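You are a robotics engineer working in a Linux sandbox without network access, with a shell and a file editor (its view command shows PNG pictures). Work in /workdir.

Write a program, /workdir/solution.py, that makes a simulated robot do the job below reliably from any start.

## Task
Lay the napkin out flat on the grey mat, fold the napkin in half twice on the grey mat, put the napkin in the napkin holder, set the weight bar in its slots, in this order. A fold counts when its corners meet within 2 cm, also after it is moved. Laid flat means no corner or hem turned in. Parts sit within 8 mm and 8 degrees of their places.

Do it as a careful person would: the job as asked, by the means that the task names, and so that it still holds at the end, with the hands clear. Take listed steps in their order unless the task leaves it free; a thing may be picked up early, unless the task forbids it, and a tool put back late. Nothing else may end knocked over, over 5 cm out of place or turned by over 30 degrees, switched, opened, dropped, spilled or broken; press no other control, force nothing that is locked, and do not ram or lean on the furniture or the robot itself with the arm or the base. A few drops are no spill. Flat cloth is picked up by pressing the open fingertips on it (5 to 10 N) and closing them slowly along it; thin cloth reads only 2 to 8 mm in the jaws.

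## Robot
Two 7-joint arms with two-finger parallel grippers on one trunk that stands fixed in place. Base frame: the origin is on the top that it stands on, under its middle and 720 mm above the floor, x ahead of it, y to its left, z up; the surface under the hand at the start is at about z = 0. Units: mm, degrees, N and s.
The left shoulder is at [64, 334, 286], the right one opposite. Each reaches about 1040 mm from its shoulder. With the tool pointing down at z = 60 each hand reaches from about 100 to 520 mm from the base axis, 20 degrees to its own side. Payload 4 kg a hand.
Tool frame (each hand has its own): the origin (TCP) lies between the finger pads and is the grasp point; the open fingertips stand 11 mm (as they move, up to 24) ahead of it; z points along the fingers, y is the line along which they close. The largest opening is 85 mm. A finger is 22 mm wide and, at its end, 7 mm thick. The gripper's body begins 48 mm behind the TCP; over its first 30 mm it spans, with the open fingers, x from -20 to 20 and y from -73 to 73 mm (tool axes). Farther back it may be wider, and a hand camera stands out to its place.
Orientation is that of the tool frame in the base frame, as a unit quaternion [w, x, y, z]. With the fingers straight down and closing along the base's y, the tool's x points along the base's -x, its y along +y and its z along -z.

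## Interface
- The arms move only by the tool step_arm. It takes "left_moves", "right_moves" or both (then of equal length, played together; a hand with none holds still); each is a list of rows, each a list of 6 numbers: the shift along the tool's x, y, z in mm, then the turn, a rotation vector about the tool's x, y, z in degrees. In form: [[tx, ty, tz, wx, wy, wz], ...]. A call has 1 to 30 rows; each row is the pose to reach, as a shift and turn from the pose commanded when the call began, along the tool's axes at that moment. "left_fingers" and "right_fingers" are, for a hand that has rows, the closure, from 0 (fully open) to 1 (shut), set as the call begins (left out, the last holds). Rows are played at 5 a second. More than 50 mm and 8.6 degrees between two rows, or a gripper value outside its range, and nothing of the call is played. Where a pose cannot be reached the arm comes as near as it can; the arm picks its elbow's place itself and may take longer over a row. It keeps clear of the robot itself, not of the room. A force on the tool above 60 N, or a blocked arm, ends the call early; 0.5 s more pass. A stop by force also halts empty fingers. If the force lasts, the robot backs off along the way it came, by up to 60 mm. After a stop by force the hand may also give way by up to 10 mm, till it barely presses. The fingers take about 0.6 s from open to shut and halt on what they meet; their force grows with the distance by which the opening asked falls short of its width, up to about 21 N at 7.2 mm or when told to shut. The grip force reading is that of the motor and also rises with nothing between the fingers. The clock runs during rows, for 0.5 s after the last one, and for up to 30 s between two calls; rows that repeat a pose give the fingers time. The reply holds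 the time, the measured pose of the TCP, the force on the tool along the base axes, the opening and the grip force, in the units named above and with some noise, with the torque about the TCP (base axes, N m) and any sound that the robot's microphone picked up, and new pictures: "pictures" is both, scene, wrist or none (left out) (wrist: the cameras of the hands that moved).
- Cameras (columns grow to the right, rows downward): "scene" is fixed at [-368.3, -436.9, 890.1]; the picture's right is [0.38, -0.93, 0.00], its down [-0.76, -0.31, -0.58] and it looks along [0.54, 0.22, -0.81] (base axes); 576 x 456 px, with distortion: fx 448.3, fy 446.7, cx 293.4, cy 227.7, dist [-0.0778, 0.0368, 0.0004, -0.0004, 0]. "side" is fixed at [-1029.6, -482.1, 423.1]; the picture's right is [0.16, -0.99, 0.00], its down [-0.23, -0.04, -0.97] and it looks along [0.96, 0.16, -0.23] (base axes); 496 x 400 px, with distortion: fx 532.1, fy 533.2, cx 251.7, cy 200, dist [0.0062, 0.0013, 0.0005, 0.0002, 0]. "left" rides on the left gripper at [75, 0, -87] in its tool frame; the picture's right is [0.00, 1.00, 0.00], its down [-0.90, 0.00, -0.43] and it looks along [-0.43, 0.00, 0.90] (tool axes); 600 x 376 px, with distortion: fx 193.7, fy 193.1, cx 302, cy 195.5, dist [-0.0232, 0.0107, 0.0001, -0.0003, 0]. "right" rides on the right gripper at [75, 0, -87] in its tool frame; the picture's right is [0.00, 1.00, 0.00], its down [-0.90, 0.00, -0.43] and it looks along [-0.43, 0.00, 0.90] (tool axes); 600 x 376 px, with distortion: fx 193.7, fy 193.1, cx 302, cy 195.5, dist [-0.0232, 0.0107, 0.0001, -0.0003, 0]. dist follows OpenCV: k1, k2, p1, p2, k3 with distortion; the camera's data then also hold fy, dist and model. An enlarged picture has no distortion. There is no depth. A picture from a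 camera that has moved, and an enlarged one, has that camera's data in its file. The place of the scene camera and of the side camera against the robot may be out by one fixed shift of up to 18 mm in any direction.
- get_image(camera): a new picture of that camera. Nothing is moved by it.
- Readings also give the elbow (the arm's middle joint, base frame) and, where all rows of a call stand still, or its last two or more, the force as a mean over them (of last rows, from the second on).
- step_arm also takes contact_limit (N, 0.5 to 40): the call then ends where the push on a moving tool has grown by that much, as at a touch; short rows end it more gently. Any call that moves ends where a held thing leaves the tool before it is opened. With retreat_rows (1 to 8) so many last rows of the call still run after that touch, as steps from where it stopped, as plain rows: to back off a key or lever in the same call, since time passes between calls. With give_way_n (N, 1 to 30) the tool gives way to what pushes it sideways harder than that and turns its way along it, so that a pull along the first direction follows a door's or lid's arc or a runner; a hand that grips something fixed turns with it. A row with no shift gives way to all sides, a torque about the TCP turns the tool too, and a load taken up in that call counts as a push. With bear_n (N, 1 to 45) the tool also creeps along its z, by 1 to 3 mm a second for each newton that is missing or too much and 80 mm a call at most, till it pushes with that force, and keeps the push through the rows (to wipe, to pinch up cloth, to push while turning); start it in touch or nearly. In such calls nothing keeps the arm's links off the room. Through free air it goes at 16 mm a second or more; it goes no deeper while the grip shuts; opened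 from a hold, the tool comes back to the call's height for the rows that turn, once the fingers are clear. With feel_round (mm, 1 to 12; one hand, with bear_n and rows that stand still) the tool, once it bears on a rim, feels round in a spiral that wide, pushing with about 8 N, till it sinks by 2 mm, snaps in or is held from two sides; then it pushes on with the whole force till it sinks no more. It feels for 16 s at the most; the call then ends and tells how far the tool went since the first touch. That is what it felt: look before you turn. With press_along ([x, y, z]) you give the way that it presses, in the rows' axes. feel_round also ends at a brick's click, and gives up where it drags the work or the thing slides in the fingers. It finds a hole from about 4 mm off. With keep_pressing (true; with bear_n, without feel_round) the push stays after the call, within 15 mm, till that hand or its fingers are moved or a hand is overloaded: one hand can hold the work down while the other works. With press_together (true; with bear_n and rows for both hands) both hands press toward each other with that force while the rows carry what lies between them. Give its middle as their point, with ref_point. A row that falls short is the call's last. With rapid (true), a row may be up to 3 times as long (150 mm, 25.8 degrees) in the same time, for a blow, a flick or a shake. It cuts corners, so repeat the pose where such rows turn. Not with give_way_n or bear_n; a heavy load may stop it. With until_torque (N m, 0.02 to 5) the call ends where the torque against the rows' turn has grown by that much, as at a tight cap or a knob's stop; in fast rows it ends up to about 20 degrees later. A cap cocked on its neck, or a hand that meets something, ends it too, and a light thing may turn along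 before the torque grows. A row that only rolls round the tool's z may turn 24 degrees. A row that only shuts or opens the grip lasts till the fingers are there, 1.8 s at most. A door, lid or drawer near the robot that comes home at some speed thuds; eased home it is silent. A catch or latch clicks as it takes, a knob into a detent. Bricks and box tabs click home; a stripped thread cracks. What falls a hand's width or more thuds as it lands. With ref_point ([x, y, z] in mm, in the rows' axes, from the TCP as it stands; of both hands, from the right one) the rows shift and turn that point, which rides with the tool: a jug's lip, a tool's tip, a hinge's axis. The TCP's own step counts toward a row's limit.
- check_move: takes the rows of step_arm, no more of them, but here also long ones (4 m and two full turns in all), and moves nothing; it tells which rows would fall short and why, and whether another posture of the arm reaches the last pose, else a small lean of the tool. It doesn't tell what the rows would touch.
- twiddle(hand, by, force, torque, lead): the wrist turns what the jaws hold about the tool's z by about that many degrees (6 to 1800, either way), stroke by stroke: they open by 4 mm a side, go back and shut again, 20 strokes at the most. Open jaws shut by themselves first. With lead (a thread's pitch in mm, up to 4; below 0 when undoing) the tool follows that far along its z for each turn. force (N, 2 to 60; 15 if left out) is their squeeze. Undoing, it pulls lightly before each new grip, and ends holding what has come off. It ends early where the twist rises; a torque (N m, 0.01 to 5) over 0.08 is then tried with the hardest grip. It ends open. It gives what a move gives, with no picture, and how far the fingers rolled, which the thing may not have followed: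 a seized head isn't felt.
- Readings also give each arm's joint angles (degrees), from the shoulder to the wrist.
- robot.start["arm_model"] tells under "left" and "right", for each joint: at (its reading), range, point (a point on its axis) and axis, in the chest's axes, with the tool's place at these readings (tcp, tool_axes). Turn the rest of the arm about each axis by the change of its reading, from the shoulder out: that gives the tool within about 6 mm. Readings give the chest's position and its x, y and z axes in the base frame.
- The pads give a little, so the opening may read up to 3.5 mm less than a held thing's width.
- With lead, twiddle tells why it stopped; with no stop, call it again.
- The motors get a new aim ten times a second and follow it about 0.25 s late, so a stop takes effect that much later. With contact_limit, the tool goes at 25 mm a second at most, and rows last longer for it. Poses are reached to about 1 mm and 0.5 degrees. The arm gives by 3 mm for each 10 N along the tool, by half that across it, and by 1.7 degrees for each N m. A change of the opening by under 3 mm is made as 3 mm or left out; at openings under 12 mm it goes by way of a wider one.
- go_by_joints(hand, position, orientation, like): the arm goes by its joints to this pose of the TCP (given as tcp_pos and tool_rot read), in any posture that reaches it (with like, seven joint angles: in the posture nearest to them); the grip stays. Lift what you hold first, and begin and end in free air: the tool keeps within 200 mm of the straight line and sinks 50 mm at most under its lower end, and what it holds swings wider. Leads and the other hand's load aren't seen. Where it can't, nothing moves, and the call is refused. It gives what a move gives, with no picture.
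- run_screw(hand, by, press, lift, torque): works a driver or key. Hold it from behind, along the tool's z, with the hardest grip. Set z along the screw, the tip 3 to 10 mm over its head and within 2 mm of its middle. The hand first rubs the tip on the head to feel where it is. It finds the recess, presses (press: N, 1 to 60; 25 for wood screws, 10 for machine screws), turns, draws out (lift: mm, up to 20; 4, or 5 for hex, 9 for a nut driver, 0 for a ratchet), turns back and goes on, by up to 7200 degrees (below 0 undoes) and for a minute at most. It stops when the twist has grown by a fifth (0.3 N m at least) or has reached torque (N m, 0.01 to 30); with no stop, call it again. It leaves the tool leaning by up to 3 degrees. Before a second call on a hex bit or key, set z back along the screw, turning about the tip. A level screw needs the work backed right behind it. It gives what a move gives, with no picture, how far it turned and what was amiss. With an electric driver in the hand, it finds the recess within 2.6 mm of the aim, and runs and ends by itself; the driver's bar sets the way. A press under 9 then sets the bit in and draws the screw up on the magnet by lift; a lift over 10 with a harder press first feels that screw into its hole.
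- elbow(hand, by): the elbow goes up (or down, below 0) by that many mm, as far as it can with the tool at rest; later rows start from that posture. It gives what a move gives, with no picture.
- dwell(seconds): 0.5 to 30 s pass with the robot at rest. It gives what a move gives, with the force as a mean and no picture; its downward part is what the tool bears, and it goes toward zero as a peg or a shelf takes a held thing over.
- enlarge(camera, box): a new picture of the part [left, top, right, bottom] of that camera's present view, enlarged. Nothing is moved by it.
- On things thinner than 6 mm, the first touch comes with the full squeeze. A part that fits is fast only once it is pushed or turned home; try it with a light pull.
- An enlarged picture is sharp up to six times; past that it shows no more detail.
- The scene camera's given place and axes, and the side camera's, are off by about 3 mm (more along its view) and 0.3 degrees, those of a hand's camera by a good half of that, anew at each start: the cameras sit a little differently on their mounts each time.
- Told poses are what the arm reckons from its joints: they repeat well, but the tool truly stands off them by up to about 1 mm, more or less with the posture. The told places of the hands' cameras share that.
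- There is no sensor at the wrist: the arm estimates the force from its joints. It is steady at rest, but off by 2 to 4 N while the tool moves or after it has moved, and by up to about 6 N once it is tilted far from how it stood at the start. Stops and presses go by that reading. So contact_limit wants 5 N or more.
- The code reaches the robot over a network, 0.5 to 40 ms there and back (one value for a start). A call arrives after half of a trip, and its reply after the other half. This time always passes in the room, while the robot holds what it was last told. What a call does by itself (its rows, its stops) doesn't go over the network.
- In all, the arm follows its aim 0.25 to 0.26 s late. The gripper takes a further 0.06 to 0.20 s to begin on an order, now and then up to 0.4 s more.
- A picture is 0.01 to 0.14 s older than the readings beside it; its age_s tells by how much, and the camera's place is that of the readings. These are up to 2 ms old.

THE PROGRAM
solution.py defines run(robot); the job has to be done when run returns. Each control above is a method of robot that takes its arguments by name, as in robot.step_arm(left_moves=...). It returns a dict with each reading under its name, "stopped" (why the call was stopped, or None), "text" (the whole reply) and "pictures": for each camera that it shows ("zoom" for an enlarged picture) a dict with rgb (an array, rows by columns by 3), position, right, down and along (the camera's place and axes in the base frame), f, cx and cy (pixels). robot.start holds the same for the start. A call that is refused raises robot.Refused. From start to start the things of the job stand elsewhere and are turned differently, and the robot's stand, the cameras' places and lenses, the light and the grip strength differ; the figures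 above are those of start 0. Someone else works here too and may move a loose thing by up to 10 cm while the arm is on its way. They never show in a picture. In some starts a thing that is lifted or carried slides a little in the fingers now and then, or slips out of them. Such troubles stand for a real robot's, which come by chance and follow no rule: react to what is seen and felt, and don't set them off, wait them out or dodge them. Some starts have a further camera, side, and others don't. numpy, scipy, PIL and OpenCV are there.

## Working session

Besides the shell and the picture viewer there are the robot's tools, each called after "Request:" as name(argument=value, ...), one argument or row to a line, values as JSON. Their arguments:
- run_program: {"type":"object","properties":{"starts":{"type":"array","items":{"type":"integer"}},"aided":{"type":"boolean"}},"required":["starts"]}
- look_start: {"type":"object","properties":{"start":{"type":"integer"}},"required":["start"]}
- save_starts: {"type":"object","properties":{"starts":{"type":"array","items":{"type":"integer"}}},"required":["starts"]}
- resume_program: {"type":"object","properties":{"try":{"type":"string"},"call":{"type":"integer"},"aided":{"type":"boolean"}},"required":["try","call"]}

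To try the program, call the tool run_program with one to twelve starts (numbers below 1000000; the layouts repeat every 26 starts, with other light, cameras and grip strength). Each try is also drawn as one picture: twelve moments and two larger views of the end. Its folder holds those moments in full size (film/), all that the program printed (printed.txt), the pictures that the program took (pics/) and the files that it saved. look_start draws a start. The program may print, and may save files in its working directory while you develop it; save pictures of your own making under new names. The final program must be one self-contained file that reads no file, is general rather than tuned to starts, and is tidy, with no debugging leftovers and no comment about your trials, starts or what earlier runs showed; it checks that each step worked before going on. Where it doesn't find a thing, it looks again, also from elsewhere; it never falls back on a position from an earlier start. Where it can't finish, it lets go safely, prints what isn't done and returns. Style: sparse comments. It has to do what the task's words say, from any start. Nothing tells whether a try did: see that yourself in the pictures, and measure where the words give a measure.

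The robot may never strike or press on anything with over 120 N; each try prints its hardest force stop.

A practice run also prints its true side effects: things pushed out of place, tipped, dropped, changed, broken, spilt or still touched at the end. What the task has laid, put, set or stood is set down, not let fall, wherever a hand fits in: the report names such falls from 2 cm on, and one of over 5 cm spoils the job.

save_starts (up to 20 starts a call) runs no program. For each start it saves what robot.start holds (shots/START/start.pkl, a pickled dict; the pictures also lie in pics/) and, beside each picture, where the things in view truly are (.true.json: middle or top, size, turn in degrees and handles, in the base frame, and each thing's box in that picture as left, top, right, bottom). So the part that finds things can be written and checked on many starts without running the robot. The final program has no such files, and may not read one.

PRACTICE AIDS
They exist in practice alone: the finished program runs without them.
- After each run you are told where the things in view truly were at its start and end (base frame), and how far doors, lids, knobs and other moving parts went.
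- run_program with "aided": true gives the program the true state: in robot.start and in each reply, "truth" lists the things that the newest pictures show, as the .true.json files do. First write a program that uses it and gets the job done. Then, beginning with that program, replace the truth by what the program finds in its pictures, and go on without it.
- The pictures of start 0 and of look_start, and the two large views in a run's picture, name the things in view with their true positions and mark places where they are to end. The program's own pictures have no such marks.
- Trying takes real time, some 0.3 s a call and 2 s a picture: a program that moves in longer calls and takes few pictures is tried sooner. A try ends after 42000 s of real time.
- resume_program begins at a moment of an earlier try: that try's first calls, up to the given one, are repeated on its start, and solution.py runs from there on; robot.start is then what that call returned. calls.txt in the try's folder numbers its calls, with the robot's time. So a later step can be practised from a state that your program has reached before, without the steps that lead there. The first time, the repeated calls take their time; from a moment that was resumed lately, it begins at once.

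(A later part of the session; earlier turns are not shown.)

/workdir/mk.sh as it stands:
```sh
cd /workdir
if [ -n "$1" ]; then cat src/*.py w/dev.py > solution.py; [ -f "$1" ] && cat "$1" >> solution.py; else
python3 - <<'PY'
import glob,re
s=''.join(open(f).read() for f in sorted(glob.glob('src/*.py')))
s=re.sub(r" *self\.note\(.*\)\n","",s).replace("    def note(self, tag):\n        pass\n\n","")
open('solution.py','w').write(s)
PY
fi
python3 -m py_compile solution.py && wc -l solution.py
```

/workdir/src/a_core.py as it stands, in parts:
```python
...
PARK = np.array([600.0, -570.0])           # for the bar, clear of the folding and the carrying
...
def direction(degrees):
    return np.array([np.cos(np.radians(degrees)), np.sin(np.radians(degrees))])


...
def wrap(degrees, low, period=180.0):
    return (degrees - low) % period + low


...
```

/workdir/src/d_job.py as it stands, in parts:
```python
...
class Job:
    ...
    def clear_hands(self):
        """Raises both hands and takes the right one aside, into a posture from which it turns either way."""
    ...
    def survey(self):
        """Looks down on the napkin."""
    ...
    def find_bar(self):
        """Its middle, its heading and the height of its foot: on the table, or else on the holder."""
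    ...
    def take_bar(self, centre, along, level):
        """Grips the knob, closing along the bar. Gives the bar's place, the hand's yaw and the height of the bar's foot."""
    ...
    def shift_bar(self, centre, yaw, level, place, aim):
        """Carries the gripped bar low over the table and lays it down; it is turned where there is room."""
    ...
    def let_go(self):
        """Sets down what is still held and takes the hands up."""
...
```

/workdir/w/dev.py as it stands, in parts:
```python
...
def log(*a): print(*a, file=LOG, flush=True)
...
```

```bash
cd /workdir && grep -v "SEEN\|TRUE" runs/260_start277/log.txt | sed 's/l\[[^w]*w[0-9.]* //; s/| \[\[.*\]\] [0-9.]* [0-9.]*//' | cut -c1-160 | head -50
```

```text
clear_hands:1    t47.9 r35 r[420,-520,250] F[-1,-1,-1] w84.9 
swing right [-30.3, 15.4, -3.0, 94.7, 0.9, 69.8, -62.9] 48.6
swing left [37.0, 14.7, -4.5, 70.1, -7.7, 87.3, 48.6] 49.4
   LOCATE MAT z0 score 0.50 [ 182.7 -184.1] -0.25
look:4           t53.2 r41 r[430,-448,268] F[0,-2,0] w0.0 
   LOCATE BAR z10 score 0.71 [ 545. -533.] 4.50
take_bar:6       t56.0 r44 r[544,-517,80] F[0,-1,0] w49.6 
   LOCATE FALLEN_BAR z19 score 0.86 [ 557.6 -531.2] 364.75
   LOCATE BAR z10 score 0.82 [ 544.  -531.2] 184.75
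take_bar:1       t57.2 r46 r[546,-534,46] F[-1,-1,0] w49.6 
take_bar:4       t58.9 r47 r[543,-536,16] F[0,0,1] w49.6 
take_bar:1       t60.0 r49 r[543,-536,16] F[0,-1,1] w24.8 
carry_bar:18     t64.5 r54 r[605,-570,34] F[-2,-1,0] w24.8 
lower_bar:5      t66.3 r56 r[604,-570,16] F[-2,0,1] w24.8  STOP  5 (right hand): the force on the tool changed by as much as was asked; the commanded pose now l
release_bar:1    t67.4 r57 r[603,-570,16] F[-2,0,1] w49.6 
release_bar:3    t68.7 r58 r[604,-570,126] F[-2,-1,0] w49.6 
clear_hands:1    t69.4 r58 r[604,-570,130] F[-1,-1,0] w85.2 
swing right [-28.6, 15.5, -1.0, 94.6, 0.6, 70.0, -62.5] 76.4
swing left [37.1, 14.8, -4.5, 70.0, -7.7, 87.4, 48.6] 77.1
look:4           t78.5 r65 r[430,-449,269] F[0,-2,0] w0.0 
   LOCATE BAR z10 score 0.82 [ 601.8 -573.4] 89.75
```

```bash
cd /workdir; cat > w/e36.py <<'E'

def bar(h):
    for t in h.now.get('truth') or []:
        if t['name'] == 'weight bar': return t
def run(robot):
    job = Job(robot); h = job.hands; job.survey(); rng = np.random.default_rng(int(abs(robot.start['right_tcp_pos'][0]) * 1000))
    def attempt(f, done):
        out = []
        for i in range(6):
            try: job.clear_hands(); f()
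            except (Failed, robot.Refused) as t:
                out.append(str(t)[-14:])
                with suppress(Failed, robot.Refused): job.let_go()
            else:
                if done(): return out
        return out + ['GAVE UP']
    res = []
    for k in range(6):
        while True:
            p = np.array([rng.uniform(250, 690), rng.uniform(-700, -400)]); along = rng.uniform(0, 180)
            pts = np.array([p + t * direction(along) for t in np.linspace(-135, 135, 28)])
            if pts[:, 0].max() < 715 and pts[:, 1].min() > -765 and pts[:, 0].min() > 238 and pts[:, 1].max() < -310: break
        aim = wrap(along - 90, 68 if p[0] > 500 else -25 if p[0] > 400 else -80)
        a = attempt(lambda: job.shift_bar(*job.take_bar(*job.find_bar()), p, aim), lambda: True)
        log('  STAGED', p.round(), round(along), a)
        b = attempt(lambda: job.shift_bar(*job.take_bar(*job.find_bar()), *((PARK, 180) if k % 2 else (np.array([300., -605]), 0))), lambda: True)
        log('  BACK', b)
        if any('finger' not in x and 'empty' not in x for x in a + b): res.append('%s %d %s %s' % (p.round(), along, a, b))
    print('\n'.join(res))
Job.let_go = _lg
E
sh mk.sh w/e36.py
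```

```text
1562 solution.py
```

Request:
run_program(
  starts=[276,277,278,279,280,281,282,283,284,285],
)

```text
start 276: the program ran to its end; ended at 397 s after 189 calls; force stops 0; side effects: none; picture: runs/261_start276/film.png
truly, at the start (base frame, mm): napkin middle [270.0, -94.0, 10.0], its own corners [[187.0, 85.0, 1.0], [112.0, -180.0, 1.0], [231.0, -221.0, 9.0], [381.0, 42.0, 1.0]], 54% lying open; grey mat top [182.0, -180.0, 0.0], turned -90.0 degrees; napkin holder top [100.0, -580.0, 4.0], turned -90.0 degrees; weight bar middle [282.0, -525.0, 17.0], turned 96.0 degrees; napkin holder middle [100.0, -580.0, 21.0], turned -90.0 degrees
truly, at the end (base frame, mm): napkin middle [270.0, -94.0, 10.0], its own corners [[187.0, 85.0, 1.0], [112.0, -180.0, 1.0], [231.0, -221.0, 9.0], [381.0, 42.0, 1.0]], 54% lying open; grey mat top [182.0, -180.0, 0.0], turned -90.0 degrees; napkin holder top [99.0, -579.0, 4.0], turned -90.0 degrees; weight bar middle [603.0, -569.0, 17.0], turned -91.0 degrees; fittings case leaflet middle [404.0, -480.0, -172.0], turned -90.0 degrees

start 277: the program ran to its end; ended at 405 s after 208 calls; force stops 0; side effects: none; picture: runs/261_start277/film.png
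truly, at the start (base frame, mm): napkin middle [255.0, -62.0, 9.0], its own corners [[172.0, 120.0, 8.0], [97.0, -141.0, 1.0], [232.0, -210.0, 8.0], [345.0, 53.0, 9.0]], 54% lying open; grey mat top [182.0, -180.0, 0.0], turned -90.0 degrees; napkin holder top [100.0, -580.0, 4.0], turned -90.0 degrees; weight bar middle [300.0, -514.0, 17.0], turned -86.0 degrees; napkin holder middle [100.0, -580.0, 21.0], turned -90.0 degrees
truly, at the end (base frame, mm): napkin middle [255.0, -62.0, 9.0], its own corners [[172.0, 120.0, 8.0], [97.0, -141.0, 1.0], [232.0, -210.0, 8.0], [345.0, 53.0, 9.0]], 54% lying open; grey mat top [182.0, -180.0, 0.0], turned -90.0 degrees; napkin holder top [100.0, -580.0, 4.0], turned -90.0 degrees; weight bar middle [599.0, -571.0, 17.0], turned 90.0 degrees

start 278: the program ran to its end; ended at 336 s after 161 calls; force stops 0; side effects: none; picture: runs/261_start278/film.png
truly, at the start (base frame, mm): napkin middle [263.0, -122.0, 10.0], its own corners [[116.0, 21.0, 1.0], [142.0, -254.0, 1.0], [280.0, -261.0, 6.0], [336.0, 53.0, 28.0]], 55% lying open; grey mat top [182.0, -180.0, 0.0], turned -90.0 degrees; napkin holder top [100.0, -580.0, 4.0], turned -90.0 degrees; weight bar middle [272.0, -606.0, 17.0], turned -97.0 degrees; napkin holder middle [100.0, -580.0, 21.0], turned -90.0 degrees
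truly, at the end (base frame, mm): napkin middle [263.0, -122.0, 10.0], its own corners [[116.0, 21.0, 1.0], [142.0, -254.0, 1.0], [280.0, -261.0, 6.0], [336.0, 53.0, 28.0]], 55% lying open; grey mat top [182.0, -180.0, 0.0], turned -90.0 degrees; napkin holder top [100.0, -580.0, 4.0], turned -90.0 degrees; weight bar middle [601.0, -570.0, 17.0], turned 91.0 degrees; fittings case leaflet middle [404.0, -480.0, -172.0], turned -90.0 degrees

start 279: the program ran to its end; ended at 312 s after 152 calls; force stops 0; side effects: none; picture: runs/261_start279/film.png
truly, at the start (base frame, mm): napkin middle [184.0, -84.0, 11.0], its own corners [[92.0, 95.0, 5.0], [24.0, -170.0, 1.0], [146.0, -222.0, 12.0], [303.0, 55.0, 9.0]], 53% lying open; grey mat top [182.0, -180.0, 0.0], turned -90.0 degrees; napkin holder top [100.0, -580.0, 4.0], turned -90.0 degrees; weight bar middle [279.0, -460.0, 17.0], turned 82.0 degrees
truly, at the end (base frame, mm): napkin middle [184.0, -84.0, 11.0], its own corners [[92.0, 95.0, 5.0], [24.0, -170.0, 1.0], [146.0, -222.0, 12.0], [303.0, 55.0, 9.0]], 53% lying open; grey mat top [182.0, -180.0, 0.0], turned -90.0 degrees; napkin holder top [100.0, -580.0, 4.0], turned -90.0 degrees; weight bar middle [600.0, -570.0, 17.0], turned -90.0 degrees; fittings case leaflet middle [404.0, -480.0, -172.0], turned -90.0 degrees

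start 280: the program ran to its end; ended at 314 s after 151 calls; force stops 0; side effects: none; picture: runs/261_start280/film.png
truly, at the start (base frame, mm): napkin middle [206.0, -129.0, 11.0], its own corners [[112.0, 58.0, 1.0], [46.0, -214.0, 1.0], [200.0, -282.0, 4.0], [368.0, 8.0, 4.0]], 58% lying open; grey mat top [182.0, -180.0, 0.0], turned -90.0 degrees; napkin holder top [100.0, -580.0, 4.0], turned -90.0 degrees; weight bar middle [277.0, -476.0, 17.0], turned -90.0 degrees; napkin holder middle [100.0, -580.0, 21.0], turned -90.0 degrees
truly, at the end (base frame, mm): napkin middle [206.0, -129.0, 11.0], its own corners [[112.0, 58.0, 1.0], [46.0, -214.0, 1.0], [200.0, -282.0, 4.0], [368.0, 8.0, 4.0]], 58% lying open; grey mat top [182.0, -180.0, 0.0], turned -90.0 degrees; napkin holder top [100.0, -580.0, 4.0], turned -90.0 degrees; weight bar middle [596.0, -572.0, 17.0], turned 90.0 degrees; fittings case leaflet middle [404.0, -480.0, -172.0], turned -90.0 degrees

start 281: the program ran to its end; ended at 351 s after 165 calls; force stops 0; side effects: none; picture: runs/261_start281/film.png
truly, at the start (base frame, mm): napkin middle [215.0, -169.0, 11.0], its own corners [[146.0, 22.0, 1.0], [54.0, -237.0, 1.0], [178.0, -331.0, 14.0], [307.0, -50.0, 4.0]], 51% lying open; grey mat top [182.0, -180.0, 0.0], turned -90.0 degrees; napkin holder top [100.0, -580.0, 4.0], turned -90.0 degrees; weight bar middle [275.0, -540.0, 17.0], turned -88.0 degrees; napkin holder middle [100.0, -580.0, 21.0], turned -90.0 degrees
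truly, at the end (base frame, mm): napkin middle [215.0, -169.0, 11.0], its own corners [[146.0, 22.0, 1.0], [54.0, -237.0, 1.0], [178.0, -331.0, 14.0], [307.0, -50.0, 4.0]], 51% lying open; grey mat top [182.0, -180.0, 0.0], turned -90.0 degrees; napkin holder top [100.0, -580.0, 4.0], turned -90.0 degrees; weight bar middle [602.0, -570.0, 17.0], turned 90.0 degrees; fittings case leaflet middle [404.0, -480.0, -172.0], turned -90.0 degrees

start 282: the program ran to its end; ended at 321 s after 161 calls; force stops 0; side effects: none; picture: runs/261_start282/film.png
truly, at the start (base frame, mm): napkin middle [252.0, -140.0, 12.0], its own corners [[91.0, -24.0, 1.0], [150.0, -290.0, 1.0], [294.0, -282.0, 10.0], [325.0, 57.0, 27.0]], 52% lying open; grey mat top [182.0, -180.0, 0.0], turned -90.0 degrees; napkin holder top [100.0, -580.0, 4.0], turned -90.0 degrees; weight bar middle [291.0, -479.0, 17.0], turned -89.0 degrees; napkin holder middle [100.0, -580.0, 21.0], turned -90.0 degrees
truly, at the end (base frame, mm): napkin middle [252.0, -140.0, 12.0], its own corners [[91.0, -24.0, 1.0], [150.0, -290.0, 1.0], [294.0, -282.0, 10.0], [325.0, 57.0, 27.0]], 52% lying open; grey mat top [182.0, -180.0, 0.0], turned -90.0 degrees; napkin holder top [100.0, -580.0, 4.0], turned -90.0 degrees; weight bar middle [599.0, -570.0, 17.0], turned 90.0 degrees; fittings case leaflet middle [404.0, -480.0, -172.0], turned -90.0 degrees

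start 283: the program ran to its end; ended at 308 s after 150 calls; force stops 0; side effects: none; picture: runs/261_start283/film.png
truly, at the start (base frame, mm): napkin middle [185.0, -159.0, 10.0], its own corners [[74.0, 9.0, 1.0], [41.0, -262.0, 1.0], [164.0, -279.0, 13.0], [278.0, -26.0, 2.0]], 54% lying open; grey mat top [182.0, -180.0, 0.0], turned -90.0 degrees; napkin holder top [100.0, -580.0, 4.0], turned -90.0 degrees; weight bar middle [272.0, -549.0, 17.0], turned -89.0 degrees; napkin holder middle [100.0, -580.0, 21.0], turned -90.0 degrees
truly, at the end (base frame, mm): napkin middle [185.0, -159.0, 10.0], its own corners [[74.0, 9.0, 1.0], [41.0, -262.0, 1.0], [164.0, -279.0, 13.0], [278.0, -26.0, 2.0]], 54% lying open; grey mat top [182.0, -180.0, 0.0], turned -90.0 degrees; napkin holder top [100.0, -580.0, 4.0], turned -90.0 degrees; weight bar middle [600.0, -569.0, 17.0], turned 90.0 degrees

start 284: the program ran to its end; ended at 444 s after 245 calls; force stops 0; side effects: none; picture: runs/261_start284/film.png
truly, at the start (base frame, mm): napkin middle [266.0, -130.0, 12.0], its own corners [[101.0, -7.0, 1.0], [161.0, -273.0, 1.0], [314.0, -282.0, 11.0], [296.0, -13.0, 34.0]], 52% lying open; grey mat top [182.0, -180.0, 0.0], turned -90.0 degrees; napkin holder top [100.0, -580.0, 4.0], turned -90.0 degrees; weight bar middle [294.0, -608.0, 17.0], turned -114.0 degrees; napkin holder middle [100.0, -580.0, 21.0], turned -90.0 degrees
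truly, at the end (base frame, mm): napkin middle [266.0, -130.0, 12.0], its own corners [[101.0, -7.0, 1.0], [161.0, -273.0, 1.0], [314.0, -282.0, 11.0], [296.0, -13.0, 34.0]], 52% lying open; grey mat top [182.0, -180.0, 0.0], turned -90.0 degrees; napkin holder top [100.0, -580.0, 4.0], turned -90.0 degrees; weight bar middle [596.0, -570.0, 17.0], turned 91.0 degrees; fittings case leaflet middle [404.0, -480.0, -172.0], turned -90.0 degrees

start 285: the program ran to its end; ended at 531 s after 272 calls; force stops 0; side effects: none; picture: runs/261_start285/film.png
truly, at the start (base frame, mm): napkin middle [247.0, -68.0, 10.0], its own corners [[165.0, 106.0, 1.0], [92.0, -159.0, 2.0], [211.0, -177.0, 2.0], [344.0, 56.0, 4.0]], 53% lying open; grey mat top [182.0, -180.0, 0.0], turned -90.0 degrees; napkin holder top [100.0, -580.0, 4.0], turned -90.0 degrees; weight bar middle [290.0, -459.0, 17.0], turned -103.0 degrees
truly, at the end (base frame, mm): napkin middle [247.0, -68.0, 10.0], its own corners [[165.0, 106.0, 1.0], [92.0, -159.0, 2.0], [211.0, -177.0, 2.0], [344.0, 56.0, 4.0]], 53% lying open; grey mat top [182.0, -180.0, 0.0], turned -90.0 degrees; napkin holder top [100.0, -580.0, 4.0], turned -90.0 degrees; weight bar middle [599.0, -571.0, 17.0], turned -90.0 degrees; fittings case leaflet middle [404.0, -480.0, -172.0], turned -90.0 degrees
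```

```bash
cd /workdir; cat w/f2.py; python3 w/f2.py 240 258 | cut -c1-220
```

```text
import sys,re,glob,json,numpy as np
f=lambda v:' '.join(','.join('%3d'%x for x in np.round(p)) for p in v)
def P(l):
    m=re.search(r' r(\[.*?\]) F(\[.*?\]) w(\S+)',l); c=re.search(r'\| (\[\[.*?\]\])',l)
    return np.array(json.loads(m[1])),np.array(json.loads(re.search(r' l(\[.*?\])',l)[1])),np.array(json.loads(c[1])),float(m[3])
rows=[]
for run in sys.argv[1:]:
  for d in sorted(glob.glob('runs/%s_start*'%run),key=lambda s:int(s.split('start')[1])):
    try: L=open(d+'/log.txt').read().split('\n')
    except Exception: continue
    L=[l for l in L if re.match(r'\w+:\d+ ',l) and not l.startswith('note')]
    k=[i for i,l in enumerate(L) if l.startswith('second_fold:1 ') and ' w2' in l and float(re.search(r' w(\S+)',l)[1])>20]
    if not k: continue
    i=k[-1]
    held,up,over,land,opened,swept=[P(L[j]) for j in (i-4,i-3,i-2,i-1,i,i+1)]
    c0=over[2][0]; y=lambda s:(s[2][:,1]-c0[1])
    rows.append(((swept[2][2]-swept[2][0])[1],'%-7s'%d[5:].replace('_start','.')+' w%.1f held%s len%d | c3 %d | tip %d %d y%s z%d | open y%s z%d| end y%s'%(up[3],f([up[2][1:3,2]-up[0][2]]),held[2][0,1]-held[0][1],y(over)[3],land[0][1]-c0[1],land[1][1]-c0[1],f([y(land)]),land[2][1,2],f([y(opened)[:3]]),opened[2][1,2],f([y(swept)]))))
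for r in sorted(rows): print(r[1])
258.287 w2.0 held 25, 22 len345 | c3 4 | tip -38 -44 y  0,-25,-27,  4 z34 | open y  0,-16,-18 z37| end y  0, -4, -4,  4
258.281 w2.0 held 22, 25 len347 | c3 1 | tip -38 -44 y -4,-27,-25, -4 z32 | open y -4,-22,-19 z31| end y -4,-13, -6, -3
240.241 w1.9 held 26, 26 len342 | c3 0 | tip -37 -43 y -5,-25,-24, -5 z32 | open y -5,-21,-21 z34| end y -5, -9, -6, -4
240.247 w2.0 held 32, 30 len339 | c3 1 | tip -41 -42 y -3,-25,-26, -2 z40 | open y -3,-23,-25 z40| end y -3, -7, -4, -2
258.278 w2.0 held 27, 26 len342 | c3 3 | tip -38 -42 y -4,-23,-23, -1 z34 | open y -3,-16,-16 z34| end y -3, -5, -3,  0
258.280 w1.9 held 26, 26 len344 | c3 1 | tip -37 -41 y -5,-25,-24, -4 z33 | open y -5,-19,-18 z32| end y -5, -9, -5, -4
240.243 w2.0 held 23, 24 len345 | c3 4 | tip -38 -44 y -3,-26,-25,  1 z32 | open y -3,-19,-19 z37| end y -3, -8, -2,  1
240.242 w2.1 held 25, 26 len343 | c3 2 | tip -39 -44 y-10,-27,-26, -7 z33 | open y -9,-22,-22 z34| end y -9,-10, -6, -6
240.246 w2.0 held 26, 27 len344 | c3 2 | tip -38 -44 y -8,-26,-25, -5 z34 | open y -5,-21,-19 z34| end y -5, -7, -2, -2
258.276 w2.0 held 26, 25 len344 | c3 5 | tip -37 -43 y -7,-23,-23, -2 z34 | open y -7,-17,-16 z35| end y -7, -5, -4, -2
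258.284 w2.1 held 27, 24 len344 | c3 6 | tip -35 -41 y -5,-20,-22,  0 z36 | open y -5,-15,-18 z38| end y -5, -1, -1,  1
240.244 w2.0 held 29, 29 len342 | c3 2 | tip -35 -42 y -1,-20,-20,  1 z39 | open y  0,-13,-14 z41| end y  0,  1,  5,  1
240.245 w2.0 held 25, 26 len341 | c3 4 | tip -33 -35 y  0,-21,-20,  4 z33 | open y  0, -9,-11 z37| end y  0,  3,  6,  4
258.279 w2.0 held 27, 25 len344 | c3 6 | tip -34 -41 y -3,-20,-20,  3 z35 | open y -3,-12,-13 z36| end y -3,  1,  3,  4
258.285 w2.0 held 24, 23 len341 | c3 6 | tip -32 -38 y -9,-20,-20, -4 z32 | open y -7,-12,-13 z35| end y -7, -1,  0, -1
240.251 w2.0 held 25, 26 len343 | c3 1 | tip -36 -40 y  0,-24,-23,  2 z38 | open y  0,-14,-13 z42| end y  0,  3,  8,  1
240.249 w2.1 held 27, 28 len341 | c3 1 | tip -34 -41 y  0,-20,-20,  2 z39 | open y  0,-14,-13 z42| end y  0,  4,  9,  1
258.282 w2.1 held 23, 26 len344 | c3 3 | tip -36 -44 y  0,-23,-21,  3 z36 | open y  0,-14,-11 z39| end y  0,  0,  9,  3
240.248 w2.0 held 28, 29 len344 | c3 2 | tip -38 -46 y  0,-24,-23,  2 z40 | open y  0,-15,-13 z44| end y  0,  4, 11,  3
258.283 w1.9 held 26, 26 len343 | c3 4 | tip -33 -39 y  1,-20,-20,  5 z37 | open y  1,-10, -7 z42| end y  1,  8, 16,  4
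240.240 w2.1 held 24, 25 len343 | c3 3 | tip -31 -35 y  7,-19,-18, 10 z32 | open y  6,-21,-20 z46| end y  6, 20, 25,  9
240.250 w2.0 held 23, 29 len346 | c3 -7 | tip -39 -42 y  2,-27,-24,-10 z32 | open y  2,-34,-33 z47| end y  2, 13, 21, -9
258.286 w2.0 held 26, 27 len342 | c3 7 | tip -30 -36 y  6,-17,-16, 13 z33 | open y  5, -6, -6 z40| end y  5, 12, 25, 12
```

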